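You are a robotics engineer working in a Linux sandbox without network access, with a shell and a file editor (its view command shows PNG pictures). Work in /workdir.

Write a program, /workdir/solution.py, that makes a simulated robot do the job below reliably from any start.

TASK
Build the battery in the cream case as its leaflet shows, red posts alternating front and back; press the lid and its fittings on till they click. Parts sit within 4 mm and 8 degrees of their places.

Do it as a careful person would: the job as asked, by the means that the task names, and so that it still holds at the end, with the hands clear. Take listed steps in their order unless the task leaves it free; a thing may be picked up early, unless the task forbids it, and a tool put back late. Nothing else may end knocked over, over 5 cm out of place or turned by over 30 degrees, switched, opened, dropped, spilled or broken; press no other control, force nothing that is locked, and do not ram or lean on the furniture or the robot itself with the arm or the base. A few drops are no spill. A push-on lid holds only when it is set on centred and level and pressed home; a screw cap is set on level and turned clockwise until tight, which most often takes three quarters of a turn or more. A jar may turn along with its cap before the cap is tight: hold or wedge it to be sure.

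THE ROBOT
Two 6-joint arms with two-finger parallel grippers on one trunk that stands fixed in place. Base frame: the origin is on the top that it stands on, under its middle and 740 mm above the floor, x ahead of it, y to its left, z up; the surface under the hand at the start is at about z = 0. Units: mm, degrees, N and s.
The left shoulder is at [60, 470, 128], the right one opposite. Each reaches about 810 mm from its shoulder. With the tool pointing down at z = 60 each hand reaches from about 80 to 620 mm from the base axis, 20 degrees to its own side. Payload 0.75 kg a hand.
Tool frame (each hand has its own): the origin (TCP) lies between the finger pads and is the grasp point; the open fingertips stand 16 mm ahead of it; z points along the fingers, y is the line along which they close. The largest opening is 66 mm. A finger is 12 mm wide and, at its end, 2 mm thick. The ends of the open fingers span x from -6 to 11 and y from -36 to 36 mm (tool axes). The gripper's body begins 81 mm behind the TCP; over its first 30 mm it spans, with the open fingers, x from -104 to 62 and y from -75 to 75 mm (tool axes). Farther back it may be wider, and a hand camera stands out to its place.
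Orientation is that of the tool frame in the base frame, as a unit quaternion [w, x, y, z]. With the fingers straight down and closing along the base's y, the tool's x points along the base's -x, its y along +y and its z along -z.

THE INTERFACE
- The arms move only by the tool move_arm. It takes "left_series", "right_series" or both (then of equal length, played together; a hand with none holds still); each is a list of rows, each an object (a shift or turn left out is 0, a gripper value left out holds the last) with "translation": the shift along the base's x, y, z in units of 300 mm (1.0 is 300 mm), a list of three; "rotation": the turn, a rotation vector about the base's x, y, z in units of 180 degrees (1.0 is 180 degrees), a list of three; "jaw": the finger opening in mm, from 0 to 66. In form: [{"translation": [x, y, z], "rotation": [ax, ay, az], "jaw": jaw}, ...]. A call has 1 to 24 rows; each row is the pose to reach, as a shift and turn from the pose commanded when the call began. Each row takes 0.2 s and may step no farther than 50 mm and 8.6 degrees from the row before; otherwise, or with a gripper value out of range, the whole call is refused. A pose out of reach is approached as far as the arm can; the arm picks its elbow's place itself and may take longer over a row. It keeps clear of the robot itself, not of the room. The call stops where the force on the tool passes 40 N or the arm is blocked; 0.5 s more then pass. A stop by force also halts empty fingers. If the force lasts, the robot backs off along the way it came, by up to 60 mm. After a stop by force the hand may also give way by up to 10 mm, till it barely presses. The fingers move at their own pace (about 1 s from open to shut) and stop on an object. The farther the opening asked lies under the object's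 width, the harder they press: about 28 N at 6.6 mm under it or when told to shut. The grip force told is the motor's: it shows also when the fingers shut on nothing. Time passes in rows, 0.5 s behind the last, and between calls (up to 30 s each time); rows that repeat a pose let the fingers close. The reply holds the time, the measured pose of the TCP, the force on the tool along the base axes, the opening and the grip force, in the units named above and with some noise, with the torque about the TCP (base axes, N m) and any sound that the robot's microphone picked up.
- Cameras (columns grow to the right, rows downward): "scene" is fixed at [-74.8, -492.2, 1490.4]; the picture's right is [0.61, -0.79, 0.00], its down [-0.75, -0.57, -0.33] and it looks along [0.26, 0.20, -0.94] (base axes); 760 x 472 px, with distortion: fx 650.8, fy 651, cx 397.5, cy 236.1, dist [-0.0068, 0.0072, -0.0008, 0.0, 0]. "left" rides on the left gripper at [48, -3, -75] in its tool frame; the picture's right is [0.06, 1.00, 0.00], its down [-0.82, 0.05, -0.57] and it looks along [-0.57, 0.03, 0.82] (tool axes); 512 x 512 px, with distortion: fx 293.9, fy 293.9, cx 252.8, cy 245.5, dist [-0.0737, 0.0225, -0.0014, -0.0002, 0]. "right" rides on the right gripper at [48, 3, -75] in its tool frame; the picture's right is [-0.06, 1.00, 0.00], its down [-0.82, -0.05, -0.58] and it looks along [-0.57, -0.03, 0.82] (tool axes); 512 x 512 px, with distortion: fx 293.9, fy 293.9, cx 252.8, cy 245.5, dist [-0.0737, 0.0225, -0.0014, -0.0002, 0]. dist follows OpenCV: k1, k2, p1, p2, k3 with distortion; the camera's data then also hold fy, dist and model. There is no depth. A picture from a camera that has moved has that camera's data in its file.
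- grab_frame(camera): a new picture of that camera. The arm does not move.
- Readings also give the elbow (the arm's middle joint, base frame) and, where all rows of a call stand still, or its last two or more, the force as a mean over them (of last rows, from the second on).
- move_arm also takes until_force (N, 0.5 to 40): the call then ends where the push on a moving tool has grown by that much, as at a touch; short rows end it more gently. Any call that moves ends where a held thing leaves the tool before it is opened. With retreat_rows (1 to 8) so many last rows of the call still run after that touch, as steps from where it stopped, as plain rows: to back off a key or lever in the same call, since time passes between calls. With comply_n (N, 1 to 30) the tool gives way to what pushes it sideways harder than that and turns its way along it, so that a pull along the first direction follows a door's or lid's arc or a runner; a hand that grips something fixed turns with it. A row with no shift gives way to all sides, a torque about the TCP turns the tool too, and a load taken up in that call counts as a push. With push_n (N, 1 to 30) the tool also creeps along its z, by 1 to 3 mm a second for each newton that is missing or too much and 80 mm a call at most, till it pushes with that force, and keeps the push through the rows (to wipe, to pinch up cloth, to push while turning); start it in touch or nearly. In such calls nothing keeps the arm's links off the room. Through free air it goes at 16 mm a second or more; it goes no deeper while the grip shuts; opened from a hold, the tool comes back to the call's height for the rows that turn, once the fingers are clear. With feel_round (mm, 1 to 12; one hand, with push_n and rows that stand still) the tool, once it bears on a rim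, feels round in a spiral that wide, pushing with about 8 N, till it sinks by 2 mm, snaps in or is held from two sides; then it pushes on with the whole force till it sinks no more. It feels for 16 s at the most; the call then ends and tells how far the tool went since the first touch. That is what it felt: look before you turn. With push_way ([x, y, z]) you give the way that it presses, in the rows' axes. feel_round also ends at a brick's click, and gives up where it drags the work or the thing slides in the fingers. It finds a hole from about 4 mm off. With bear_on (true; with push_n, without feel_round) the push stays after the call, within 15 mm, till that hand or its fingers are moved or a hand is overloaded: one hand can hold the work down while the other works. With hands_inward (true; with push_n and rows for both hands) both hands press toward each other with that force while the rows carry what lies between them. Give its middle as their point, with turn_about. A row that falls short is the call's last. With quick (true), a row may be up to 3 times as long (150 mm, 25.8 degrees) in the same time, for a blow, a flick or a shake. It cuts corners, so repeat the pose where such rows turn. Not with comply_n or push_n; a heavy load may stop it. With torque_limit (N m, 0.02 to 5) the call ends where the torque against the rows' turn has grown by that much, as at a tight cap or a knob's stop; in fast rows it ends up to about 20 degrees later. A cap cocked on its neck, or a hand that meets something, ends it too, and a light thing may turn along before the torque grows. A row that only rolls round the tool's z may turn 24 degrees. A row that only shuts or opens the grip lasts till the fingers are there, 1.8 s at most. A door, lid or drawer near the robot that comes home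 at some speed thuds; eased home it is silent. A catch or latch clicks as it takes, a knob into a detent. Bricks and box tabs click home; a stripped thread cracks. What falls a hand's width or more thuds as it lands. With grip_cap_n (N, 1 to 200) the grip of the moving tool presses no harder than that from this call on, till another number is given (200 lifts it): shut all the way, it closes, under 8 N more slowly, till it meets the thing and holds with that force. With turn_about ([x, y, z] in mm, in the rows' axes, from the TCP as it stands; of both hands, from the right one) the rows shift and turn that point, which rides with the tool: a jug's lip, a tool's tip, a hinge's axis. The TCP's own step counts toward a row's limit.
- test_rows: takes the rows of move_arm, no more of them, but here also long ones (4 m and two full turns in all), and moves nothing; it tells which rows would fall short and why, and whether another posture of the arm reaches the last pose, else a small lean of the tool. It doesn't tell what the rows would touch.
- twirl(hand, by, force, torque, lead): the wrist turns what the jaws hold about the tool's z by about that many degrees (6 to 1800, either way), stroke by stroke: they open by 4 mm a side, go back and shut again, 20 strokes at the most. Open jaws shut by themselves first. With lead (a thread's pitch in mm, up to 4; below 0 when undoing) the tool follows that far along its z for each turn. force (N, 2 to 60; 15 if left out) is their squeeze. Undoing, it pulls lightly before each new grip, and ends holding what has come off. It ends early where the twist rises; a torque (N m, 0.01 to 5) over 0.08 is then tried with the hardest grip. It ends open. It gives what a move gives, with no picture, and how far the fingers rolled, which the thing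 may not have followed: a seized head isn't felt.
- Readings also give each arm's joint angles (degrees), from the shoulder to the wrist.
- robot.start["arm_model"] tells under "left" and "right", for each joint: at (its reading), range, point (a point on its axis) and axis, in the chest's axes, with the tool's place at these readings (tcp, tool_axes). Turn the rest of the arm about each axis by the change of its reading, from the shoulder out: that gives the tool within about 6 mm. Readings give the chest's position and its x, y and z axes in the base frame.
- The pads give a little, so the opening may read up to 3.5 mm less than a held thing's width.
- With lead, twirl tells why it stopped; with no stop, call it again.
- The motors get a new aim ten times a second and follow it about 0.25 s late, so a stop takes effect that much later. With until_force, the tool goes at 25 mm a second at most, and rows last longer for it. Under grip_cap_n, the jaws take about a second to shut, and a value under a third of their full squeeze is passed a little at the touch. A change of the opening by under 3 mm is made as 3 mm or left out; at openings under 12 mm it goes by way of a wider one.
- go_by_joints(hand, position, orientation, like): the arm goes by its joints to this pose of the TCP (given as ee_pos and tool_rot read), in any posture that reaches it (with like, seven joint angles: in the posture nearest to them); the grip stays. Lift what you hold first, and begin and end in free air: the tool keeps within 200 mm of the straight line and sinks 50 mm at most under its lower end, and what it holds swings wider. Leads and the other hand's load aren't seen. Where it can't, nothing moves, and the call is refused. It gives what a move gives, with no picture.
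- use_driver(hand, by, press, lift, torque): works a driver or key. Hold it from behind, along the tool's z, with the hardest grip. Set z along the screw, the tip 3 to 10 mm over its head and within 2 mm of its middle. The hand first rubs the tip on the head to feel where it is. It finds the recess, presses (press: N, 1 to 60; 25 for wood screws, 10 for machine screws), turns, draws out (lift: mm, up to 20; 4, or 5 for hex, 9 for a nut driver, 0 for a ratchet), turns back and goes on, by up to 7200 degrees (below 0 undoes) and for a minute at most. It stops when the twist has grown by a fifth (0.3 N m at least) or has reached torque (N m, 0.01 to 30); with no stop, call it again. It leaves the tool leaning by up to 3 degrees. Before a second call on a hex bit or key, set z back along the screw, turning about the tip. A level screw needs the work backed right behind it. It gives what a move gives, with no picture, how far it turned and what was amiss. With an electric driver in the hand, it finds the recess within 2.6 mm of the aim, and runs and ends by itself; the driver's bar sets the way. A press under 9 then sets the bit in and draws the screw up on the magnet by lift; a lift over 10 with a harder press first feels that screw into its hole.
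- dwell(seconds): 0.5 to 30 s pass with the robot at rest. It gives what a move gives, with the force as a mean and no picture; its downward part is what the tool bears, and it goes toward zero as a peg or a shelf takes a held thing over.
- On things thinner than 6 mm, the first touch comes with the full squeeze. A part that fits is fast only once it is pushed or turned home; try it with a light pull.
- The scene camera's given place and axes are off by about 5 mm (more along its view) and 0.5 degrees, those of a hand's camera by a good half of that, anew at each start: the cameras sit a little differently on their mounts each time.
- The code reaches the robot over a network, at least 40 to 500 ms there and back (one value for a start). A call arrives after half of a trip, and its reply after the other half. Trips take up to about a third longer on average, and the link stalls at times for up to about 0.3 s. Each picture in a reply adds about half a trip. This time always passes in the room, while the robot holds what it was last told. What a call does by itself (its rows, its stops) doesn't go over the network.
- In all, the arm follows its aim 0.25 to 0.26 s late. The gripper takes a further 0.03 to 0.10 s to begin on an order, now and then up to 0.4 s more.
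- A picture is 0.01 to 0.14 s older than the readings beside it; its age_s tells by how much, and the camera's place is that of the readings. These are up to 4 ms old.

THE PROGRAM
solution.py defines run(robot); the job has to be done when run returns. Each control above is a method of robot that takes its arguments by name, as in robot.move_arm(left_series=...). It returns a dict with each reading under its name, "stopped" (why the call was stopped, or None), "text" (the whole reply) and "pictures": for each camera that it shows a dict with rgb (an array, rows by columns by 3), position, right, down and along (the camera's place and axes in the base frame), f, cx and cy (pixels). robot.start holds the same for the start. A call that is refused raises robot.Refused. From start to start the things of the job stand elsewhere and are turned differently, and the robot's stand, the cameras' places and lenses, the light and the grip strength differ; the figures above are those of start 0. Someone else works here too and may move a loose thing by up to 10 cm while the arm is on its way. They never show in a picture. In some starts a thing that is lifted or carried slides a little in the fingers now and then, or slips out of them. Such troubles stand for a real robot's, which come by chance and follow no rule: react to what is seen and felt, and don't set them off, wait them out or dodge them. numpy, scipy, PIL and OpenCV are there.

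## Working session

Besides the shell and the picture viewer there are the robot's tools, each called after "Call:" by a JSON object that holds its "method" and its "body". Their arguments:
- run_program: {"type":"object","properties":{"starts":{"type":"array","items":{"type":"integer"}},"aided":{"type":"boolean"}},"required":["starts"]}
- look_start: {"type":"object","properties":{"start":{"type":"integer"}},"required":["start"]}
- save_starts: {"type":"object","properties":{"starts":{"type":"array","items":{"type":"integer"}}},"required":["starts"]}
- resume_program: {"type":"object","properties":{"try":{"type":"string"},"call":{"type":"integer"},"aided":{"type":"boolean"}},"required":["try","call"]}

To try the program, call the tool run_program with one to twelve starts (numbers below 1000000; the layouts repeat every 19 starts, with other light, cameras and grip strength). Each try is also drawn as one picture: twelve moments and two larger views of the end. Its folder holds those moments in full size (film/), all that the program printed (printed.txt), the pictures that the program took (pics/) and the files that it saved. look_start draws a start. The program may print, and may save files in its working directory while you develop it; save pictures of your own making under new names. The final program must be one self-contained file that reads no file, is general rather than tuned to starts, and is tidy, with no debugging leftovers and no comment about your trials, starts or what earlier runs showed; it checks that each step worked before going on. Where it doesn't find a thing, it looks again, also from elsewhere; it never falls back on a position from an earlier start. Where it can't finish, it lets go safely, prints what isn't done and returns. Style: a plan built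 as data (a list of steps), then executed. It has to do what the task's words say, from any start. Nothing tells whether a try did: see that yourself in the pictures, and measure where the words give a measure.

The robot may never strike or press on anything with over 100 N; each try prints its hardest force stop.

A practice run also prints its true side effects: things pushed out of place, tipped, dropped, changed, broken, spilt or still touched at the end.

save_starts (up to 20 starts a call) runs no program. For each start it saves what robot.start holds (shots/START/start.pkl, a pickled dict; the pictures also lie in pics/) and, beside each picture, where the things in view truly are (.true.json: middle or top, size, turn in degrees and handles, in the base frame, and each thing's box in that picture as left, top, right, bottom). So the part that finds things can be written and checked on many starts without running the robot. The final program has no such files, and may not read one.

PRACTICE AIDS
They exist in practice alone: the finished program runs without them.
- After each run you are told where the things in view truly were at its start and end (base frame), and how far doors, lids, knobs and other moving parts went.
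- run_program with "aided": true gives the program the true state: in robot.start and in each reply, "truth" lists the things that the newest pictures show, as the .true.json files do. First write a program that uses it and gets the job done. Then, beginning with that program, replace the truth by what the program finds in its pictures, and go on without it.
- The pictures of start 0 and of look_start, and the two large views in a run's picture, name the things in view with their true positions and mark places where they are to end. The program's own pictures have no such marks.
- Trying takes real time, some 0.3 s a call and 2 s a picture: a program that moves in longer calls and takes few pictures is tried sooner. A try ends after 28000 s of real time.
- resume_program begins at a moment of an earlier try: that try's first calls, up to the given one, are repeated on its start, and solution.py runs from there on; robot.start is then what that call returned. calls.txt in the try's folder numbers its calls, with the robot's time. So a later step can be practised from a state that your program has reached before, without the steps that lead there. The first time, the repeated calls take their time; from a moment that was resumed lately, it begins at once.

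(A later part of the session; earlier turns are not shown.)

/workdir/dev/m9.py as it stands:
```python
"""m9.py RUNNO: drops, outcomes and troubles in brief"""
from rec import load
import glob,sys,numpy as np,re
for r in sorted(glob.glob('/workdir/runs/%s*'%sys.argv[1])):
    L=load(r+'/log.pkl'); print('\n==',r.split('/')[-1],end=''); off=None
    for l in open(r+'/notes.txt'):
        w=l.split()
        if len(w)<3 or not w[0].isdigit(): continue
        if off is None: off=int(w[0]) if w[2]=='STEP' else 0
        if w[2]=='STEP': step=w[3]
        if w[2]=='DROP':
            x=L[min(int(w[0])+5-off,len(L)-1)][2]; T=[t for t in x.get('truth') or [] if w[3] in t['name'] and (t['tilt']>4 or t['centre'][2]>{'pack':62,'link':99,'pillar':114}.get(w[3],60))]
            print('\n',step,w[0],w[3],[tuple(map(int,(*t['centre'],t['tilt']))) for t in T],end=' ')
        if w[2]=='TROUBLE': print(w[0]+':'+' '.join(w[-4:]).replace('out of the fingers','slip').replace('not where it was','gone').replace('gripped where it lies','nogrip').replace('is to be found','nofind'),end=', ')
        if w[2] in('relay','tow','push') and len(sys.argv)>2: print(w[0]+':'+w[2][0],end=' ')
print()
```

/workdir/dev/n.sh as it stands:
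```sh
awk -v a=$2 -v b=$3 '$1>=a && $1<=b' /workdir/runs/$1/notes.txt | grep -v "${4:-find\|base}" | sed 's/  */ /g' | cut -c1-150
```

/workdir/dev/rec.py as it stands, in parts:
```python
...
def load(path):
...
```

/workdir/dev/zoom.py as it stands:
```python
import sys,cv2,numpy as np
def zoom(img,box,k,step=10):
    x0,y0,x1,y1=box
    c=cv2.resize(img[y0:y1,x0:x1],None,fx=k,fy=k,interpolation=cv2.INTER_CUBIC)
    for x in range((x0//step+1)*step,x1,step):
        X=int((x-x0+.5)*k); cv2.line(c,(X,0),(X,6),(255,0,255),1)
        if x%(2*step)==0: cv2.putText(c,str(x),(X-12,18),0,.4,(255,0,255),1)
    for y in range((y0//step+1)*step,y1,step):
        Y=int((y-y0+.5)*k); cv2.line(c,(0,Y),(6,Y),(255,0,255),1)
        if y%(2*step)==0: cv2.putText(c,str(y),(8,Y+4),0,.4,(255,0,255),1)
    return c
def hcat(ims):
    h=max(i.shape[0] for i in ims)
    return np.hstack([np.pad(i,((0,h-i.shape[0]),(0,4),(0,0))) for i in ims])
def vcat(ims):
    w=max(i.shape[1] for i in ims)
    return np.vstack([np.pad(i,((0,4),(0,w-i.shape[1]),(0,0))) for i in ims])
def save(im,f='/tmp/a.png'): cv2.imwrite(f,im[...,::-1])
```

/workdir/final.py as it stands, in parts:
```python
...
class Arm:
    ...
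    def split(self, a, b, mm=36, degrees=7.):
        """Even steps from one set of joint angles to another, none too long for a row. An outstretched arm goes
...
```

Call:
{"method": "run_program", "body": {"starts": [112,113,114,115,116,117,107,109,119,111], "aided": true}}

```text
start 112: the program ran to its end; ended at 1955 s after 1551 calls; force stops 0; side effects: none; picture: runs/047_start112/film.png
truly, at the start (base frame, mm): empty battery case middle [309.0, -229.0, 46.0], turned -93.0 degrees; plate pack middle [132.0, 204.0, 52.0], turned 81.0 degrees; plate pack middle [137.0, -291.0, 52.0], turned 91.0 degrees; plate pack middle [61.0, -131.0, 52.0], turned 87.0 degrees; plate pack middle [413.0, 167.0, 52.0], turned 108.0 degrees; plate pack middle [489.0, 19.0, 52.0], turned 4.0 degrees; plate pack middle [445.0, -77.0, 52.0], turned 122.0 degrees; cell link middle [444.0, -385.0, 5.0], turned -25.0 degrees; cell link middle [345.0, -408.0, 5.0], turned -125.0 degrees; cell link middle [208.0, -337.0, 5.0], turned 73.0 degrees; cell link middle [216.0, -243.0, 5.0], turned -22.0 degrees; cell link middle [224.0, -103.0, 5.0], turned -28.0 degrees; terminal pillar middle [257.0, -376.0, 20.0], turned 158.0 degrees; terminal pillar middle [529.0, -462.0, 20.0], turned 57.0 degrees; blue battery lid middle [446.0, -213.0, 20.0], turned -90.0 degrees; yellow vent strip middle [368.0, -544.0, 10.0], turned 96.0 degrees
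truly, at the end (base frame, mm): empty battery case middle [309.0, -229.0, 46.0], turned -93.0 degrees; plate pack middle [307.0, -244.0, 57.0], turned 87.0 degrees; plate pack middle [312.0, -158.0, 57.0], turned -93.0 degrees; plate pack middle [309.0, -215.0, 57.0], turned -93.0 degrees; plate pack middle [306.0, -299.0, 57.0], turned 87.0 degrees; plate pack middle [311.0, -186.0, 57.0], turned 87.0 degrees; plate pack middle [307.0, -270.0, 57.0], turned -93.0 degrees; cell link middle [288.0, -200.0, 98.0], turned 87.0 degrees; cell link middle [336.0, -312.0, 97.0], turned 121.0 degrees; cell link middle [334.0, -174.0, 98.0], turned -92.0 degrees; cell link middle [331.0, -230.0, 98.0], turned 88.0 degrees; cell link middle [286.0, -256.0, 98.0], turned 88.0 degrees; terminal pillar middle [290.0, -157.0, 113.0], turned -23.0 degrees; terminal pillar middle [421.0, -248.0, 35.0], turned -54.0 degrees; blue battery lid middle [447.0, -213.0, 20.0], turned -90.0 degrees; yellow vent strip middle [368.0, -544.0, 10.0], turned 96.0 degrees
^^^^^^
                                                y * gain + p1 * (r + 2 * y * y) + 2 * p2 * x * y], -1)
                                                ^^^^^^^^^^^^^^^^^^^^^^^^^^^^^^^^^^^^^^^^^^^^^^^^^^^^^^
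    def _stack_dispatcher(arrays, axis=None, out=None, *,
    
  File "/workdir/dev/wrap.py", line 7, in boom
    def boom(*a): raise Exception('cpu guard')
                  ^^^^^^^^^^^^^^^^^^^^^^^^^^^^
Exception: cpu guard

start 113: the program ran to its end; ended at 1516 s after 1212 calls; force stops 0; side effects: none; picture: runs/047_start113/film.png
truly, at the start (base frame, mm): empty battery case middle [312.0, -118.0, 46.0], turned -94.0 degrees; plate pack middle [124.0, -45.0, 52.0], turned 77.0 degrees; plate pack middle [349.0, 240.0, 52.0], turned -107.0 degrees; plate pack middle [146.0, 73.0, 52.0], turned -100.0 degrees; plate pack middle [451.0, 236.0, 52.0], turned 10.0 degrees; plate pack middle [167.0, 224.0, 52.0], turned 145.0 degrees; plate pack middle [469.0, 125.0, 52.0], turned -26.0 degrees; cell link middle [537.0, -396.0, 5.0], turned 32.0 degrees; cell link middle [42.0, -307.0, 5.0], turned -72.0 degrees; cell link middle [397.0, -416.0, 5.0], turned 22.0 degrees; cell link middle [309.0, -268.0, 5.0], turned 87.0 degrees; cell link middle [138.0, -116.0, 5.0], turned -46.0 degrees; terminal pillar middle [190.0, -265.0, 20.0], turned -156.0 degrees; terminal pillar middle [418.0, -347.0, 20.0], turned -179.0 degrees; blue battery lid middle [422.0, -92.0, 20.0], turned -89.0 degrees; yellow vent strip middle [419.0, -272.0, 10.0], turned 33.0 degrees
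truly, at the end (base frame, mm): empty battery case middle [313.0, -119.0, 46.0], turned -93.0 degrees; plate pack middle [314.0, -104.0, 57.0], turned -93.0 degrees; plate pack middle [309.0, -188.0, 57.0], turned 87.0 degrees; plate pack middle [315.0, -77.0, 57.0], turned 87.0 degrees; cell link middle [290.0, -144.0, 98.0], turned -94.0 degrees; blue battery lid middle [313.0, -119.0, 108.0], turned -93.0 degrees; yellow vent strip middle [319.0, -161.0, 129.0], turned -93.0 degrees; yellow vent strip middle [324.0, -77.0, 129.0], turned -94.0 degrees; green charge eye middle [286.0, -131.0, 127.0], turned 124.0 degrees; red post cap middle [295.0, -48.0, 127.0], turned 172.0 degrees; black post cap middle [286.0, -187.0, 127.0], turned 135.0 degrees; refilled battery middle [298.0, 480.0, 58.0], turned -90.0 degrees; red terminal boot middle [343.0, 350.0, 15.0], turned -90.0 degrees; brass thumb nut middle [284.0, 350.0, 6.0], turned -90.0 degrees; terminal spacer middle [230.0, 350.0, 5.0], turned -90.0 degrees; black terminal boot middle [343.0, 294.0, 15.0], turned -90.0 degrees
The battery is built.

start 114: the program ran to its end; ended at 1777 s after 1244 calls; force stops 0; side effects: none; picture: runs/047_start114/film.png
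truly, at the start (base frame, mm): empty battery case middle [275.0, -175.0, 46.0], turned 134.0 degrees; plate pack middle [135.0, 11.0, 52.0], turned 6.0 degrees; plate pack middle [123.0, -147.0, 52.0], turned -129.0 degrees; plate pack middle [478.0, 116.0, 52.0], turned -80.0 degrees; plate pack middle [389.0, 160.0, 52.0], turned 165.0 degrees; plate pack middle [187.0, 138.0, 52.0], turned 1.0 degrees; plate pack middle [480.0, -10.0, 52.0], turned -16.0 degrees; cell link middle [95.0, -219.0, 5.0], turned 26.0 degrees; cell link middle [418.0, -360.0, 5.0], turned -117.0 degrees; cell link middle [312.0, -440.0, 5.0], turned 144.0 degrees; cell link middle [221.0, -627.0, 5.0], turned -164.0 degrees; cell link middle [321.0, -567.0, 5.0], turned -22.0 degrees; terminal pillar middle [529.0, -457.0, 20.0], turned 108.0 degrees; terminal pillar middle [239.0, -439.0, 20.0], turned 45.0 degrees; blue battery lid middle [436.0, -189.0, 20.0], turned -85.0 degrees; yellow vent strip middle [241.0, -344.0, 10.0], turned 80.0 degrees
truly, at the end (base frame, mm): 
The battery is built.

start 115: the program ran to its end; ended at 1582 s after 1102 calls; force stops 0; side effects: none; picture: runs/047_start115/film.png
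truly, at the start (base frame, mm): empty battery case middle [303.0, -92.0, 46.0], turned -88.0 degrees; plate pack middle [269.0, 170.0, 60.0], turned -87.0 degrees; plate pack middle [477.0, 61.0, 52.0], turned 176.0 degrees; plate pack middle [131.0, -44.0, 52.0], turned -66.0 degrees; plate pack middle [194.0, 285.0, 52.0], turned 21.0 degrees; plate pack middle [98.0, 188.0, 52.0], turned -84.0 degrees; plate pack middle [66.0, 80.0, 52.0], turned -119.0 degrees; cell link middle [406.0, -257.0, 5.0], turned 60.0 degrees; cell link middle [539.0, -408.0, 5.0], turned 94.0 degrees; cell link middle [235.0, -404.0, 5.0], turned 83.0 degrees; cell link middle [338.0, -435.0, 5.0], turned 134.0 degrees; cell link middle [333.0, -356.0, 5.0], turned -28.0 degrees; terminal pillar middle [54.0, -198.0, 20.0], turned -62.0 degrees; terminal pillar middle [281.0, -514.0, 20.0], turned -72.0 degrees; blue battery lid middle [435.0, -103.0, 20.0], turned -82.0 degrees; yellow vent strip middle [20.0, -282.0, 10.0], turned -38.0 degrees
truly, at the end (base frame, mm): empty battery case middle [304.0, -92.0, 46.0], turned -88.0 degrees; plate pack middle [305.0, -106.0, 57.0], turned 92.0 degrees; plate pack middle [307.0, -162.0, 57.0], turned 92.0 degrees; plate pack middle [305.0, -135.0, 57.0], turned -88.0 degrees; plate pack middle [304.0, -78.0, 57.0], turned -88.0 degrees; cell link middle [338.0, -235.0, 5.0], turned 168.0 degrees; terminal pillar middle [242.0, -198.0, 8.0], turned 30.0 degrees; blue battery lid middle [304.0, -92.0, 108.0], turned -88.0 degrees; yellow vent strip middle [314.0, -134.0, 129.0], turned 92.0 degrees; yellow vent strip middle [311.0, -50.0, 129.0], turned -88.0 degrees; green charge eye middle [278.0, -107.0, 127.0], turned 72.0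 degrees; red post cap middle [279.0, -23.0, 127.0], turned 130.0 degrees; black post cap middle [284.0, -163.0, 127.0], turned -5.0 degrees; refilled battery middle [298.0, 480.0, 58.0], turned -90.0 degrees; red terminal boot middle [343.0, 350.0, 15.0], turned -90.0 degrees; brass thumb nut middle [284.0, 350.0, 6.0], turned -90.0 degrees
The battery is built.

start 116: the program ran to its end; ended at 3263 s after 2176 calls; force stops 2, the hardest at 52 N; side effects: none; picture: runs/047_start116/film.png
truly, at the start (base frame, mm): empty battery case middle [274.0, -79.0, 46.0], turned 137.0 degrees; plate pack middle [132.0, 77.0, 52.0], turned 140.0 degrees; plate pack middle [272.0, 255.0, 52.0], turned 140.0 degrees; plate pack middle [54.0, 158.0, 52.0], turned -177.0 degrees; plate pack middle [467.0, 61.0, 52.0], turned -29.0 degrees; plate pack middle [481.0, 201.0, 52.0], turned 144.0 degrees; plate pack middle [371.0, 60.0, 60.0], turned -90.0 degrees; cell link middle [372.0, -487.0, 5.0], turned -91.0 degrees; cell link middle [298.0, -352.0, 5.0], turned 45.0 degrees; cell link middle [466.0, -336.0, 5.0], turned 139.0 degrees; cell link middle [367.0, -302.0, 5.0], turned -3.0 degrees; cell link middle [169.0, -278.0, 5.0], turned -91.0 degrees; terminal pillar middle [253.0, -292.0, 20.0], turned -137.0 degrees; terminal pillar middle [369.0, -248.0, 20.0], turned 94.0 degrees; blue battery lid middle [445.0, -119.0, 20.0], turned -90.0 degrees; yellow vent strip middle [303.0, -226.0, 10.0], turned -172.0 degrees
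truly, at the end (base frame, mm): empty battery case middle [275.0, -78.0, 46.0], turned 137.0 degrees; blue battery lid middle [275.0, -78.0, 108.0], turned 137.0 degrees; yellow vent strip middle [250.0, -212.0, 10.0], turned 20.0 degrees; yellow vent strip middle [300.0, -113.0, 129.0], turned 137.0 degrees; green charge eye middle [282.0, -49.0, 127.0], turned -167.0 degrees; red post cap middle [341.0, -109.0, 127.0], turned 122.0 degrees; black post cap middle [239.0, -14.0, 127.0], turned -172.0 degrees; refilled battery middle [298.0, 480.0, 58.0], turned -90.0 degrees; red terminal boot middle [343.0, 350.0, 15.0], turned -90.0 degrees; brass thumb nut middle [284.0, 350.0, 6.0], turned -90.0 degrees; black terminal boot middle [343.0, 294.0, 15.0], turned -90.0 degrees; terminal spacer middle [230.0, 350.0, 5.0], turned -90.0 degrees; brass thumb nut middle [283.0, 301.0, 6.0], turned -89.0 degrees; terminal spacer middle [230.0, 294.0, 5.0], turned -90.0 degrees; leaflet middle [582.0, 480.0, 133.0], turned -90.0 degrees; long valve cover middle [398.0, 630.0, 7.0], turned -90.0 degrees
The battery is built.

start 117: the program ran to its end; ended at 1806 s after 1234 calls; force stops 0; side effects: none; picture: runs/047_start117/film.png
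truly, at the start (base frame, mm): empty battery case middle [274.0, -94.0, 46.0], turned -93.0 degrees; plate pack middle [432.0, 68.0, 52.0], turned 17.0 degrees; plate pack middle [430.0, 234.0, 52.0], turned -12.0 degrees; plate pack middle [184.0, -23.0, 52.0], turned 164.0 degrees; plate pack middle [547.0, 139.0, 52.0], turned 82.0 degrees; plate pack middle [326.0, 130.0, 60.0], turned -89.0 degrees; plate pack middle [360.0, -49.0, 52.0], turned 179.0 degrees; cell link middle [64.0, -68.0, 5.0], turned -59.0 degrees; cell link middle [316.0, -238.0, 5.0], turned 172.0 degrees; cell link middle [130.0, -254.0, 5.0], turned -152.0 degrees; cell link middle [75.0, -341.0, 5.0], turned -97.0 degrees; cell link middle [352.0, -297.0, 5.0], turned -95.0 degrees; terminal pillar middle [357.0, -501.0, 20.0], turned 63.0 degrees; terminal pillar middle [250.0, -357.0, 20.0], turned 167.0 degrees; blue battery lid middle [433.0, -110.0, 20.0], turned -90.0 degrees; yellow vent strip middle [464.0, -412.0, 10.0], turned -28.0 degrees
truly, at the end (base frame, mm): empty battery case middle [275.0, -93.0, 46.0], turned -93.0 degrees; plate pack middle [273.0, -134.0, 57.0], turned -93.0 degrees; plate pack middle [271.0, -163.0, 57.0], turned 86.0 degrees; plate pack middle [278.0, -23.0, 57.0], turned -93.0 degrees; plate pack middle [274.0, -106.0, 57.0], turned 87.0 degrees; plate pack middle [278.0, -50.0, 57.0], turned 87.0 degrees; plate pack middle [276.0, -78.0, 57.0], turned -93.0 degrees; cell link middle [254.0, -64.0, 98.0], turned -94.0 degrees; cell link middle [336.0, -159.0, 5.0], turned -43.0 degrees; cell link middle [300.0, -38.0, 98.0], turned 87.0 degrees; cell link middle [298.0, -93.0, 98.0], turned 87.0 degrees; terminal pillar middle [249.0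, -162.0, 113.0], turned 41.0 degrees; terminal pillar middle [256.0, -21.0, 113.0], turned 12.0 degrees; blue battery lid middle [275.0, -93.0, 108.0], turned -93.0 degrees; yellow vent strip middle [286.0, -52.0, 129.0], turned -93.0 degrees; yellow vent strip middle [282.0, -136.0, 129.0], turned -93.0 degrees
The battery is built.

start 107: the program ran to its end; ended at 1863 s after 1319 calls; force stops 0; side effects: none; picture: runs/047_start107/film.png
truly, at the start (base frame, mm): empty battery case middle [263.0, -86.0, 46.0], turned -87.0 degrees; plate pack middle [130.0, 113.0, 52.0], turned -44.0 degrees; plate pack middle [265.0, 122.0, 60.0], turned -90.0 degrees; plate pack middle [147.0, 230.0, 52.0], turned -101.0 degrees; plate pack middle [482.0, 208.0, 52.0], turned -17.0 degrees; plate pack middle [472.0, 96.0, 52.0], turned 159.0 degrees; plate pack middle [139.0, -34.0, 52.0], turned -8.0 degrees; cell link middle [111.0, -217.0, 5.0], turned -113.0 degrees; cell link middle [243.0, -244.0, 5.0], turned -122.0 degrees; cell link middle [388.0, -340.0, 5.0], turned -61.0 degrees; cell link middle [348.0, -220.0, 5.0], turned -174.0 degrees; cell link middle [251.0, -382.0, 5.0], turned -113.0 degrees; terminal pillar middle [162.0, -242.0, 20.0], turned -125.0 degrees; terminal pillar middle [469.0, -376.0, 20.0], turned 151.0 degrees; blue battery lid middle [444.0, -206.0, 20.0], turned 83.0 degrees; yellow vent strip middle [117.0, -329.0, 10.0], turned 11.0 degrees
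truly, at the end (base frame, mm): empty battery case middle [263.0, -85.0, 46.0], turned -87.0 degrees; plate pack middle [261.0, -71.0, 57.0], turned -87.0 degrees; plate pack middle [265.0, -127.0, 57.0], turned -87.0 degrees; plate pack middle [263.0, -100.0, 57.0], turned 93.0 degrees; plate pack middle [267.0, -154.0, 57.0], turned 93.0 degrees; plate pack middle [261.0, -43.0, 57.0], turned 93.0 degrees; plate pack middle [258.0, -15.0, 57.0], turned -87.0 degrees; cell link middle [285.0, -84.0, 98.0], turned -86.0 degrees; cell link middle [239.0, -58.0, 98.0], turned 93.0 degrees; cell link middle [281.0, -28.0, 98.0], turned 93.0 degrees; terminal pillar middle [236.0, -16.0, 113.0], turned 26.0 degrees; terminal pillar middle [245.0, -156.0, 113.0], turned -18.0 degrees; blue battery lid middle [263.0, -85.0, 108.0], turned -87.0 degrees; yellow vent strip middle [269.0, -43.0, 129.0], turned -88.0 degrees; yellow vent strip middle [274.0, -127.0, 129.0], turned 93.0 degrees; green charge eye middle [237.0, -100.0, 128.0], turned -97.0 degrees
The battery is built.

start 109: the program ran to its end; ended at 1530 s after 1183 calls; force stops 0; side effects: none; picture: runs/047_start109/film.png
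truly, at the start (base frame, mm): empty battery case middle [257.0, -99.0, 46.0], turned -93.0 degrees; plate pack middle [282.0, 201.0, 60.0], turned -88.0 degrees; plate pack middle [172.0, 82.0, 52.0], turned 95.0 degrees; plate pack middle [101.0, -72.0, 52.0], turned 121.0 degrees; plate pack middle [159.0, 272.0, 52.0], turned 175.0 degrees; plate pack middle [124.0, 172.0, 52.0], turned 166.0 degrees; plate pack middle [434.0, 11.0, 52.0], turned -86.0 degrees; cell link middle [363.0, -438.0, 5.0], turned -72.0 degrees; cell link middle [439.0, -251.0, 5.0], turned -56.0 degrees; cell link middle [248.0, -454.0, 5.0], turned -48.0 degrees; cell link middle [455.0, -393.0, 5.0], turned -134.0 degrees; cell link middle [370.0, -286.0, 5.0], turned -88.0 degrees; terminal pillar middle [352.0, -104.0, 20.0], turned -125.0 degrees; terminal pillar middle [221.0, -393.0, 20.0], turned -169.0 degrees; blue battery lid middle [433.0, -110.0, 20.0], turned -90.0 degrees; yellow vent strip middle [106.0, -174.0, 10.0], turned 163.0 degrees
truly, at the end (base frame, mm): empty battery case middle [257.0, -99.0, 46.0], turned -93.0 degrees; plate pack middle [256.0, -113.0, 57.0], turned 86.0 degrees; plate pack middle [259.0, -84.0, 57.0], turned -93.0 degrees; plate pack middle [252.0, -169.0, 57.0], turned 86.0 degrees; plate pack middle [259.0, -58.0, 57.0], turned 86.0 degrees; blue battery lid middle [257.0, -99.0, 108.0], turned -93.0 degrees; yellow vent strip middle [264.0, -141.0, 129.0], turned -94.0 degrees; yellow vent strip middle [269.0, -57.0, 129.0], turned -94.0 degrees; green charge eye middle [231.0, -111.0, 128.0], turned -49.0 degrees; red post cap middle [239.0, -28.0, 127.0], turned 101.0 degrees; black post cap middle [231.0, -167.0, 127.0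], turned 100.0 degrees; refilled battery middle [298.0, 480.0, 58.0], turned -90.0 degrees; red terminal boot middle [343.0, 350.0, 15.0], turned -90.0 degrees; brass thumb nut middle [284.0, 350.0, 6.0], turned -90.0 degrees; terminal spacer middle [230.0, 350.0, 5.0], turned -90.0 degrees; black terminal boot middle [343.0, 294.0, 15.0], turned -90.0 degrees
The battery is built.

start 119: the program ran to its end; ended at 1819 s after 1400 calls; force stops 0; side effects: none; picture: runs/047_start119/film.png
truly, at the start (base frame, mm): empty battery case middle [211.0, -153.0, 46.0], turned 172.0 degrees; plate pack middle [178.0, 197.0, 56.0], turned 92.0 degrees; plate pack middle [265.0, 122.0, 60.0], turned -90.0 degrees; plate pack middle [481.0, 125.0, 52.0], turned 150.0 degrees; plate pack middle [165.0, 119.0, 52.0], turned -152.0 degrees; plate pack middle [90.0, -47.0, 52.0], turned 4.0 degrees; plate pack middle [283.0, -24.0, 52.0], turned -159.0 degrees; cell link middle [418.0, -360.0, 5.0], turned 108.0 degrees; cell link middle [292.0, -323.0, 5.0], turned -134.0 degrees; cell link middle [121.0, -301.0, 5.0], turned 47.0 degrees; cell link middle [202.0, -302.0, 5.0], turned -174.0 degrees; cell link middle [181.0, -363.0, 5.0], turned 75.0 degrees; terminal pillar middle [362.0, -350.0, 20.0], turned 138.0 degrees; terminal pillar middle [415.0, -275.0, 20.0], turned 83.0 degrees; blue battery lid middle [382.0, -99.0, 20.0], turned -93.0 degrees; yellow vent strip middle [480.0, -258.0, 10.0], turned -89.0 degrees
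truly, at the end (base frame, mm): empty battery case middle [212.0, -150.0, 46.0], turned 171.0 degrees; terminal pillar middle [285.0, -139.0, 113.0], turned 8.0 degrees; terminal pillar middle [235.0, -215.0, 8.0], turned -140.0 degrees; blue battery lid middle [212.0, -150.0, 108.0], turned 171.0 degrees; yellow vent strip middle [169.0, -153.0, 129.0], turned 171.0 degrees; yellow vent strip middle [252.0, -166.0, 129.0], turned -9.0 degrees; green charge eye middle [202.0, -123.0, 127.0], turned -134.0 degrees; red post cap middle [209.0, -567.0, 12.0], turned 106.0 degrees; black post cap middle [146.0, -118.0, 127.0], turned 10.0 degrees; refilled battery middle [298.0, 480.0, 58.0], turned -90.0 degrees; red terminal boot middle [343.0, 350.0, 15.0], turned -90.0 degrees; brass thumb nut middle [284.0, 350.0, 6.0], turned -90.0 degrees; terminal spacer middle [230.0, 350.0, 5.0], turned -90.0 degrees; black terminal boot middle [343.0, 294.0, 15.0], turned -90.0 degrees; brass thumb nut middle [284.0, 294.0, 6.0], turned -90.0 degrees; white vent filter middle [403.0, 322.0, 9.0], turned -90.0 degrees
The battery is built.

start 111: the program ran to its end; ended at 1210 s after 1035 calls; force stops 0; side effects: none; picture: runs/047_start111/film.png
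truly, at the start (base frame, mm): empty battery case middle [267.0, -149.0, 46.0], turned -88.0 degrees; plate pack middle [202.0, 203.0, 56.0], turned 25.0 degrees; plate pack middle [133.0, 62.0, 56.0], turned 108.0 degrees; plate pack middle [121.0, -183.0, 52.0], turned 126.0 degrees; plate pack middle [46.0, 174.0, 52.0], turned 37.0 degrees; plate pack middle [45.0, -97.0, 52.0], turned -72.0 degrees; plate pack middle [518.0, 114.0, 52.0], turned 106.0 degrees; cell link middle [237.0, -480.0, 5.0], turned -13.0 degrees; cell link middle [538.0, -456.0, 5.0], turned 30.0 degrees; cell link middle [188.0, -346.0, 5.0], turned 15.0 degrees; cell link middle [85.0, -22.0, 5.0], turned -90.0 degrees; cell link middle [272.0, -303.0, 5.0], turned -82.0 degrees; terminal pillar middle [243.0, -542.0, 20.0], turned 115.0 degrees; terminal pillar middle [292.0, -416.0, 20.0], turned -115.0 degrees; blue battery lid middle [395.0, -218.0, 20.0], turned -104.0 degrees; yellow vent strip middle [369.0, -358.0, 10.0], turned -11.0 degrees
truly, at the end (base frame, mm): empty battery case middle [268.0, -149.0, 46.0], turned -88.0 degrees; plate pack middle [265.0, -78.0, 57.0], turned -88.0 degrees; plate pack middle [266.0, -106.0, 57.0], turned 92.0 degrees; plate pack middle [267.0, -134.0, 57.0], turned -88.0 degrees; cell link middle [290.0, -147.0, 98.0], turned 92.0 degrees; cell link middle [245.0, -120.0, 98.0], turned -88.0 degrees; cell link middle [247.0, -177.0, 98.0], turned -88.0 degrees; cell link middle [152.0, -377.0, 5.0], turned 59.0 degrees; terminal pillar middle [216.0, -262.0, 8.0], turned -24.0 degrees; blue battery lid middle [268.0, -149.0, 108.0], turned -88.0 degrees; yellow vent strip middle [278.0, -190.0, 129.0], turned -88.0 degrees;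 yellow vent strip middle [275.0, -106.0, 129.0], turned -87.0 degrees; green charge eye middle [242.0, -164.0, 127.0], turned -33.0 degrees; red post cap middle [243.0, -79.0, 127.0], turned -66.0 degrees; black post cap middle [248.0, -219.0, 127.0], turned 21.0 degrees; refilled battery middle [248.0, 430.0, 58.0], turned -90.0 degrees
The battery is built.
```

```bash
cd /workdir/dev; python3 m9.py 047 | cut -c1-330; grep -a "GAVE UP" ../runs/047*/notes.txt | cut -c9-140; du -sh ../runs/046_start111/* ../runs/046_start111/.link | sort -h | tail -3
```

```text
== 047_start107534:slip, 
 8 589 link [(130, -212, 5, 180), (333, -290, 5, 180)] 594:slip, 672:slip, 
 12 819 pillar [] 823:slip, 
 14 945 eye [] 948:slip, 969:eye has fallen over, 
 17 1141 red [] 1144:slip, 1167:cap has fallen over, 
 18 1244 black [] 1247:slip, 1278:cap has fallen over, 1281:cap has fallen over, 
== 047_start109
 8 490 link [(474, -325, 5, 180)] 494:slip, 
 12 658 pillar [(342, -164, 8, 90)] 661:slip, 
 14 820 eye [] 823:slip, 848:eye has fallen over, 
 17 1015 red [] 1018:slip, 
 18 1100 black [] 1103:slip, 1122:cap has fallen over, 
== 047_start111
 8 460 link [] 
 12 588 pillar [(216, -262, 8, 90)] 
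 14 646 eye [] 649:slip, 667:eye has fallen over, 
 17 828 red [] 831:slip, 850:cap has fallen over, 902:gone, 
 18 957 black [] 960:slip, 977:cap has fallen over, 
== 047_start112291:way of the pack, 292:slip, 
 8 470 link [(336, -312, 97, 6)] 
 12 580 pillar [(421, -248, 35, 92)] 584:slip, 836:nofind, 1196:nofind, 
== 047_start113
 8 500 link [] 504:slip, 
 12 710 pillar [(323, -242, 8, 90)] 714:slip, 
 14 881 eye [] 884:slip, 
 17 1039 red [] 1042:slip, 
 18 1128 black [] 1131:slip, 1150:cap has fallen over, 
== 047_start114
 8 481 link [(268, -169, 102, 133)] 
 12 613 pillar [] 623:slip, 
 14 756 eye [] 759:slip, 809:eye has fallen over, 814:gone, 
 17 955 red [] 958:slip, 976:nogrip, 1077:nogrip, 1180:nogrip, 1180:nogrip, 
 18 1194 black [] 1197:slip, 
== 047_start115
 8 519 link [] 
 12 634 pillar [(242, -198, 8, 90)] 
 14 697 eye [(295, -537, 10, 180)] 700:slip, 794:for the right arm, 827:for the right arm, 827:for the right arm, 827:for the right arm, 827:for the right arm, 829:for the right arm, 842:for the right arm, 
 17 902 red [] 905:slip, 
 18 986 black [] 989:slip, 1008:cap has fallen over, 1013:cap has fallen over, 1017:cap has fallen over, 1022:cap has fallen over, 1048:cap has fallen over, 1063:cap has fallen over, 
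== 047_start116
 8 519 link [] 523:slip, 
 12 718 pillar [(254, -181, 8, 90)] 722:slip, 
 14 850 eye [] 853:slip, 1051:gone, 1098:gone, 1279:gone, 1392:gone, 1508:gone, 1518:gone, 1592:nogrip, 
 16 1692 red [] 1695:slip, 1735:gone, 1776:gone, 1776:gone, 1801:of the red cap, 1812:cap has fallen over, 1969:cap has fallen over, 2041:does not sit home, 
 18 2086 black [] 2089:slip, 2103:cap has fallen over, 2109:cap has fallen over, 2132:cap has fallen over, 2138:cap has fallen over, 
== 047_start117
 8 491 link [(339, -142, 5, 180)] 542:slip, 
 12 638 pillar [(144, -227, 8, 90)] 648:slip, 
 14 810 eye [] 813:slip, 
 17 1067 red [] 1070:slip, 1084:cap has fallen over, 
 18 1159 black [] 1162:slip, 1189:cap has fallen over, 1193:cap has fallen over, 1196:cap has fallen over, 
== 047_start119
 8 483 link [] 487:slip, 633:slip, 
 12 731 pillar [(235, -215, 8, 90)] 735:slip, 762:nogrip, 849:nogrip, 929:nogrip, 929:nogrip, 
 14 977 eye [] 980:slip, 1150:nogrip, 1237:nogrip, 1336:nogrip, 1336:nogrip, 
 18 1348 black [] 1351:slip, 
047_start114/notes.txt:1180 1658 TROUBLE GAVE UP red cap no red cap can be gripped where it lies
047_start116/notes.txt:1776 2649 TROUBLE GAVE UP vent strip at the - end the case is not where it was
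047_start119/notes.txt: 929 1173 TROUBLE GAVE UP pillar on cell 6 no pillar can be gripped where it lies
047_start119/notes.txt:1336 1705 TROUBLE GAVE UP red cap no red cap can be gripped where it lies
31M	../runs/046_start111/rgb18.bin
32M	../runs/046_start111/rgb00.bin
239M	../runs/046_start111/picsdu: cannot access '../runs/046_start111/.link': No such file or directory
```

```bash
cd /workdir/dev; ./n.sh 047_start111 455 482 | cut -c1-150;  python3 - <<'E'
from lab import *
L=load('/workdir/runs/047_start111/log.pkl')
for i in range(458,472):
    n,k,r=L[i]; print(i,n,[x.get('jaw') for x in k.get('right_series',[])],r.get('right_width'),r.get('right_gripper_force'),r.get('stopped'),r.get('heard'),r.get('time'))
E
./n.sh 047_start115 519 545 | cut -c1-150
```

```text
 457 536 confirm link 0.78 108 0.78 108 [ 0.23 0.01 0.13 -0.01 -0.19 -0.11]
 460 539 held 0.55 -> 0.78 [ 0.09 0.05 0.39 -0.52 0.31 -0.52]
 460 539 DROP link 23 28
 467 549 inspect 0.46 93 [ 0.48 0.51 -0.12 0.18 0.02 0.72]
 467 549 STEP 9 link from cell 2 to 3 cpu 33
 467 549 direct [ 540.31 -460.23 0. -0.01 0.19 29.54] 0.3 170
 470 552 confirm link 0.84 117 0.85 117 [ 0.26 0.53 -0.04 -0.03 0.03 0.11]
 472 554 confirm link 0.83 219 0.82 102 [-0.25 -0.1 0.19 0.06 0.02 0.25]
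 476 557 confirm link 0.72 100 0.71 100 [-0.26 -0.04 0.07 -0. 0.03 0.12]
 479 561 held 0.60 -> 0.76 [ 0.57 0.15 -0.42 0.05 0.45 -0.37]
458 move_arm [0.0, 0.0] 16.1 30.7 None None 536.9
459 move_arm [None, None, None, None, None, None, None, None] 16.1 31.2 None None 539.1
460 grab_frame [] None None None None None
461 move_arm [None, None, None, None, None, None, None, None, None, None, None, None, None, None, None, None, None, None, None, None, None] 16.1 30.2 None None 544.0
462 move_arm [None] 16.1 30.8 None None 544.7
463 move_arm [28.1, 28.1] 28.1 0.0 None None 545.6
464 move_arm [None, None] 28.1 0.0 None None 546.6
465 move_arm [0.0, 0.0] 0.0 23.0 None None 548.0
466 move_arm [66.0, 66.0] 58.5 1.4 None None 549.0
467 grab_frame [] None None None None None
468 move_arm [30.0, 30.0, 30.0, 30.0, 30.0, 30.0, 30.0, 30.0, 30.0, 30.0, 30.0, 30.0, 30.0, 30.0] 29.9 0.0 None None 552.5
469 test_rows [None, None, None, None, None, None, None, None, None] None None None None None
470 grab_frame [] None None None None None
471 move_arm [None, None, None, None, None] 29.9 0.0 None None 554.2
 519 716 held 0.41 -> 0.83 [-0.49 0.31 0.35 0.11 -0.4 -0.32]
 519 716 DROP link 32 35
 526 729 inspect 0.43 74 [ 1. -1.44 -0.42 0.08 0.04 -0.63]
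 526 729 STEP 9 link from cell 2 to 3 cpu 102
 526 729 direct [ 402.26 -256.06 -0.22 -0.02 0.09 60.09] 0.0 180
 529 731 confirm link 0.74 103 0.74 103 [-0.09 0.34 -0.08 0.01 0. -1.01]
 531 733 confirm link 0.76 203 0.78 100 [-0.1 -0.05 0.06 0. -0.02 0.22]
 540 741 confirm link 0.71 107 0.7 107 [-0.14 0.07 0.27 -0.02 0.03 0.38]
 543 745 held 0.42 -> 0.75 [ 0.25 0.34 0.31 -0. 0.03 0.86]
```

```bash
cd /workdir/dev; cat > o8.py <<'E'
import glob,numpy as np,collections
S=collections.defaultdict(list)
for f in glob.glob('/workdir/runs/04[0-35-7]*/notes.txt'):
    best=None; drop=-99
    for l in open(f,errors='ignore'):
        w=l.split()
        if len(w)<4 or not w[0].isdigit(): continue
        if w[2]=='DROP': drop=int(w[0])
        if w[2]=='STEP':
            if best is not None: S[kind,doubt].append(best)
            kind=w[4]; best=None
        if w[2]=='inspect' and best is None: best=float(w[3]); doubt=int(w[0])-drop<14
for k,v in sorted(S.items()): print(k,len(v),np.percentile(v,[0,2,5,10,25,50,100]).round(2) if not k[1] else sorted(v))
E
python3 o8.py; ./n.sh 047_start115 770 845 | grep -v "otherw\|find" | cut -c1-170 | head -30;  ./n.sh 047_start116 1000 1100 | grep -v "otherw\|find" | cut -c1-150 | head -30
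```

```text
('charge', False) 59 [0.45 0.6  0.62 0.65 0.72 0.8  0.86]
('lid', False) 60 [0.79 0.8  0.81 0.81 0.82 0.84 0.86]
('link', False) 310 [0.33 0.67 0.72 0.76 0.8  0.84 0.93]
('link', True) 5 [0.25, 0.43, 0.46, 0.46, 0.5]
('pack', False) 378 [0.25 0.33 0.38 0.44 0.52 0.69 1.  ]
('pillar', False) 118 [0.32 0.36 0.41 0.43 0.49 0.56 0.72]
('pillar', True) 4 [0.29, 0.37, 0.39, 0.43]
('red', False) 41 [0.39 0.46 0.49 0.5  0.51 0.53 0.85]
('vent', False) 112 [0.11 0.78 0.8  0.8  0.81 0.85 0.88]
 772 1057 held 0.47 -> 0.62 [-0.31 0.35 0.12 -0.27 -0. -0.01]
 776 1062 see 0.57 [-1.38 -0.63 8.22 0.3 0.54 -0.13]
 778 1066 see 0.66 [-2.01 -0.08 0.15 -0.55 0.42 -0.02]
 780 1069 see 0.66 [-0.75 -0.27 2.17 -0.12 -0.17 0.21]
 782 1072 see 0.49 [0.54 1.02 6.48 0.5 0.24 0.13]
 784 1076 see 0.55 [-0.38 0.08 6.1 0.4 0.22 0.31]
 785 1077 sunk 2.2 [-4.2, -6.6, 5.5]
 787 1078 lowered 0.75 [-0.08 0.35 5.27 0.56 0.46 -0.03] [3.0, 3.5, 7.9] None
 788 1080 press 12 [-0.5, 0.8, 9.3] [-0.49 -0.25 0.59 0.06 -0.19 0.08] 1
 789 1081 press 19 [3.7, 5.4, 22.3] [ 0.44 0.16 4.76 0.34 -0.64 -0.15] 2
 794 1087 inspect 0.83 30 [ 0.14 -0.35 0.47 0.05 0.02 0. ]
 794 1087 STEP 15 vent strip at the + end cpu 136
 794 1087 direct [ 15.15 -280.53 -0.22 0.11 0.6 141.65] 1.3 160
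 794 1087 travel -4.99946593957111 ight_width: 66.0
 794 1087 TROUBLE vent strip at the + end no free way for the right arm
 794 1087 direct [ 210.07 -226.29 -0.24 0.03 0.45 149.64] 1.1 160
 797 1091 confirm strip 0.57 77 0.58 77 [-0.28 0.01 -0.05 0.02 -0.02 -0.24]
 799 1093 confirm strip 0.63 169 0.7 92 [-0.57 0.21 -0.77 0.01 0.04 0.28]
 805 1098 confirm strip 0.66 91 0.66 91 [-0.63 0.39 -0.33 -0.01 -0.09 -0.01]
 808 1102 held 0.21 -> 0.72 [-0.03 0.4 -0.2 -0.15 -0.44 -0.17]
 812 1108 see 0.56 [-1.66 0.44 7.13 0.23 0.02 0.29]
 814 1111 see 0.47 [ 2.2 -0.34 1.39 0.41 -0.19 0.4 ]
 816 1115 see 0.55 [-0.06 -1.57 6.09 0.82 0.64 -0. ]
 818 1118 see 0.57 [0.37 0.13 5.8 1.05 0.77 0.02]
 819 1120 sunk 2.2 [-3.7, -3.6, 2.1]
 821 1121 lowered 0.58 [-1.72 0.39 -0.38 0.36 0.18 0.09] [0.2, 1.8, 6.9] None
 822 1123 press 12 [2.9, 4.7, 15.4] [ 0.66 0.67 0.81 -0.4 -0.2 0.21] 3
 827 1128 inspect 0.78 88 [-0.17 -0.2 -0.31 0.03 -0.02 -0.21]
 827 1128 STEP 16 vent strip at the - end cpu 138
 827 1128 direct [ 15.15 -280.53 -0.22 0.11 0.6 141.65] 1.5 160
1004 1400 inspect 0.88 80 [-0.05 0.02 -0.23 0.02 -0.04 -0.04]
1004 1400 STEP 16 vent strip at the - end cpu 208
1004 1400 relay strip [ 291.7 -163.87 0.01 -0.76 -0.09 147.22] right 21 146 [ 408. -424. 0. -0. -0. -90.]
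1007 1406 confirm strip 0.66 80 0.65 80 [ 0.26 -0.08 -0.06 -0.08 0.02 -1.13]
1009 1408 confirm strip 0.66 192 0.7 114 [-0.18 -0. -0.46 -0.08 0.09 0.87]
1017 1416 confirm strip 0.57 97 0.58 97 [-0.1 -0.55 -0.16 -0.1 -0.02 0.1 ]
1020 1420 held 0.07 -> 0.62 [ 2.99 -1.42 3.4 -4.74 -14.36 7.4 ]
1020 1420 landing False [ 408. -424. 0. -0. -0. -90.]
1023 1427 landing False [ 408. -424. 0. -0. -0. -90.]
1030 1435 confirm strip 0.57 45 0.57 45 [-0.01 -0.18 -0.02 -0.02 -0. -1.37]
1030 1435 direct [ 408.54 -423.14 -0.12 0.13 -0.6 -91.91] 0.0 180
1033 1438 confirm strip 0.83 87 0.83 87 [-0.38 0.51 0.03 0. 0.1 0.44]
1035 1441 confirm strip 0.78 172 0.78 85 [-0.15 -0.36 0.09 -0.01 0.18 0.2 ]
1042 1448 confirm strip 0.67 84 0.67 84 [-0.15 0.1 -0.48 -0.01 0.04 0.04]
1045 1453 held 0.58 -> 0.79 [ 0.17 -0.08 0.46 0.3 0.37 0.25]
1051 1461 held 0.69 -> 0.75 [ 0.28 -0.04 -0.15 0. -0.03 0.02]
1051 1461 TROUBLE vent strip at the - end the case is not where it was
1051 1461 landing False [ 408.82 -422.46 -0.49 0.37 -0.34 -91.23]
1053 1465 held 0.71 -> 0.78 [-0.26 0.03 0.14 0. 0.02 -0. ]
1053 1465 landing False [ 408.82 -422.46 -0.49 0.37 -0.34 -91.23]
1060 1474 confirm strip 0.83 86 0.83 86 [ 0.69 0.21 -0. -0. 0.07 -0.11]
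1074 1488 direct [ 411.77 -422.44 0.03 0.63 -0.71 -91.3 ] 0.2 180
1078 1525 confirm strip 0.85 119 0.85 119 [ 0.07 -0.22 0.01 0.14 -0.08 0.06]
1080 1528 confirm strip 0.79 204 0.7 85 [ 0.05 0.11 -0.14 -0.05 -0.16 -0.14]
1088 1536 confirm strip 0.67 83 0.67 83 [ 0.2 0.15 -0.4 0. 0.01 0.15]
1091 1540 held 0.62 -> 0.74 [-0.03 -0.2 -0.32 0.14 -0.61 -0.09]
1098 1554 TROUBLE vent strip at the - end the case is not where it was
1098 1554 landing False [ 411.81 -422.76 -0.5 0.52 -0.96 -91.22]
```

```bash
cd /workdir/dev; cat n.sh; awk '$1>=996 && $1<=1100' ../runs/047_start116/notes.txt | grep -a "base\|find\|stock" | cut -c1-150 | head -30; K=1 python3 show.py 047_start116 1047 1049 1051
```

```text
awk -v a=$2 -v b=$3 '$1>=a && $1<=b' /workdir/runs/$1/notes.txt | grep -v "${4:-find\|base}" | sed 's/  */ /g' | cut -c1-150
1004 1400   base 0.68 176 [0.21 0.29 0.28 0.01 0.02 0.13]
1047 1457   base 0.30 63 [ 4.65 -3.61 -0.01 -0.    0.    4.1 ]
1049 1459   base 0.35 58 [  5.74 -12.75   0.06   0.01   0.01   3.69]
1051 1461   base 0.33 61 [ 5.92 -1.03  0.03  0.01  0.   -0.14]
1074 1488    find case 0.3 0.47 [ 339.5   -74.41   -0.07   -0.24    0.86 -132.69]
1074 1488    find case 0.28 0.05 [236.44 -25.64  -0.01   0.    -0.01  53.8 ]
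1074 1488    find case 0.25 0.07 [ 215.61  -32.95    0.01    0.01   -0.   -156.27]
1074 1488    find case 0.22 0.01 [209.59 -75.47  -0.01  -0.02  -0.01  57.48]
1074 1488    find case 0.31 0.32 [339.49 -74.4   -0.03   0.64   0.2   47.35]
1074 1488    find case 0.26 0.05 [ 208.58  -18.85    0.01   -0.01    0.06 -151.26]
1074 1488    find case 0.24 0.32 [339.47 -74.44   0.01   0.53   0.17  47.34]
1074 1488    find case 0.22 0.5 [276.6  -76.92   0.14   0.17  -0.32 136.94]
1074 1488    find case 0.26 0.05 [222.92 -58.96  -0.02  -0.06  -0.    69.96]
1074 1488    find case 0.23 0.12 [ 255.61    4.     -0.      0.03   -0.03 -148.42]
1074 1488    find case 0.2 0.2 [277.72  14.18  -0.04   0.03  -0.02 178.13]
1074 1488    find case 0.24 0.19 [ 270.42  -25.54    0.02    0.     -0.01 -167.7 ]
1074 1488    find case 0.28 0.62 [276.83 -76.59  -0.18  -0.43   0.1  136.75]
1074 1488    find case 0.21 0.12 [ 262.43  -51.94    0.01    0.06    0.   -142.33]
1074 1488    find case 0.25 0.04 [227.98 -48.48  -0.    -0.    -0.01  78.68]
1074 1488    find case 0.22 0.21 [381.18 -44.27  -0.22  -0.38  -0.66 148.91]
1094 1549   base 0.34 55 [ 4.04 -3.14  0.04  0.   -0.    4.16]
1096 1551   base 0.32 66 [  5.8  -12.29   0.06   0.01   0.01   3.15]
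1098 1554   base 0.34 61 [ 6.01 -0.3   0.02  0.    0.   -0.54]
```

View /tmp/a.png

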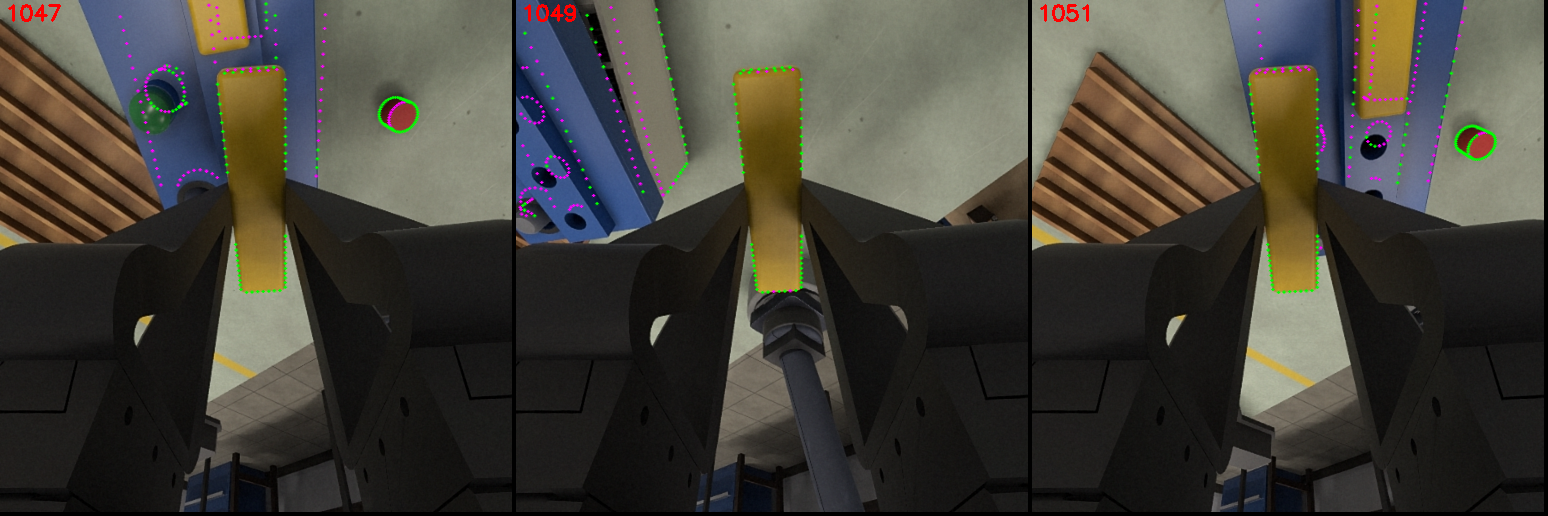

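```bash
cd /workdir/dev; python3 - <<'E'
from lab import *
L=load('/workdir/runs/047_start116/log.pkl'); last={}
for i,(n,k,r) in enumerate(L):
    if r.get('heard') and i>780: print(i,r['heard'])
    if 1016<i<1022: print(i,n,r.get('right_ee_pos'),r.get('right_wrist_force'),r.get('stopped'))
    for t in r.get('truth') or []:
        if ('strip' in t['name'] and t['centre'][2]<12 and i<1020) or ('lid' in t['name'] and i>800):
            key=(t['name'],*np.round(np.array(t['centre'])/(3,3,1)),t['tilt'])
            if key not in last: last[key]=1; print(i,t['name'],t['centre'],t['yaw'],t['tilt'])
E
K=1 python3 show.py 047_start116 1007 1009 1017
```

```text
0 yellow vent strip [303.0, -226.0, 10.0] -172.0 0
521 yellow vent strip [290.0, -167.0, 10.0] 131.0 0
720 yellow vent strip [290.0, -168.0, 10.0] 153.0 1
721 yellow vent strip [290.0, -166.0, 10.0] 147.0 0
801 blue battery lid [445.0, -119.0, 20.0] -90.0 0
817 blue battery lid [412.0, -150.0, 188.0] -90.0 1
819 blue battery lid [195.0, -160.0, 188.0] 137.0 0
820 blue battery lid [195.0, -161.0, 188.0] 137.0 0
821 blue battery lid [275.0, -78.0, 185.0] 136.0 0
822 blue battery lid [276.0, -77.0, 148.0] 136.0 0
823 blue battery lid [275.0, -77.0, 147.0] 136.0 0
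824 blue battery lid [273.0, -80.0, 142.0] 136.0 4
826 blue battery lid [274.0, -78.0, 142.0] 137.0 4
829 blue battery lid [274.0, -78.0, 118.0] 137.0 1
831 blue battery lid [275.0, -78.0, 109.0] 137.0 0
834 blue battery lid [275.0, -78.0, 108.0] 137.0 0
835 snap
852 thud
938 snap
999 snap
1017 grab_frame None None None
1018 move_arm [311.2, -189.2, 22.5] [1.1, 2.0, 2.6] None
1018 yellow vent strip [291.0, -162.0, 11.0] 138.0 3
1019 pop
1019 move_arm [311.6, -191.0, 202.3] [0.3, 1.0, -4.9] None
1019 blue battery lid [278.0, -72.0, 122.0] 142.0 7
1020 grab_frame None None None
1021 move_arm [416.0, -361.8, 198.5] [-9.2, -3.4, -4.4] None
1512 blue battery lid [279.0, -70.0, 123.0] 141.0 7
1516 blue battery lid [274.0, -74.0, 120.0] 136.0 8
1801 snap
2069 snap
2167 snap
```

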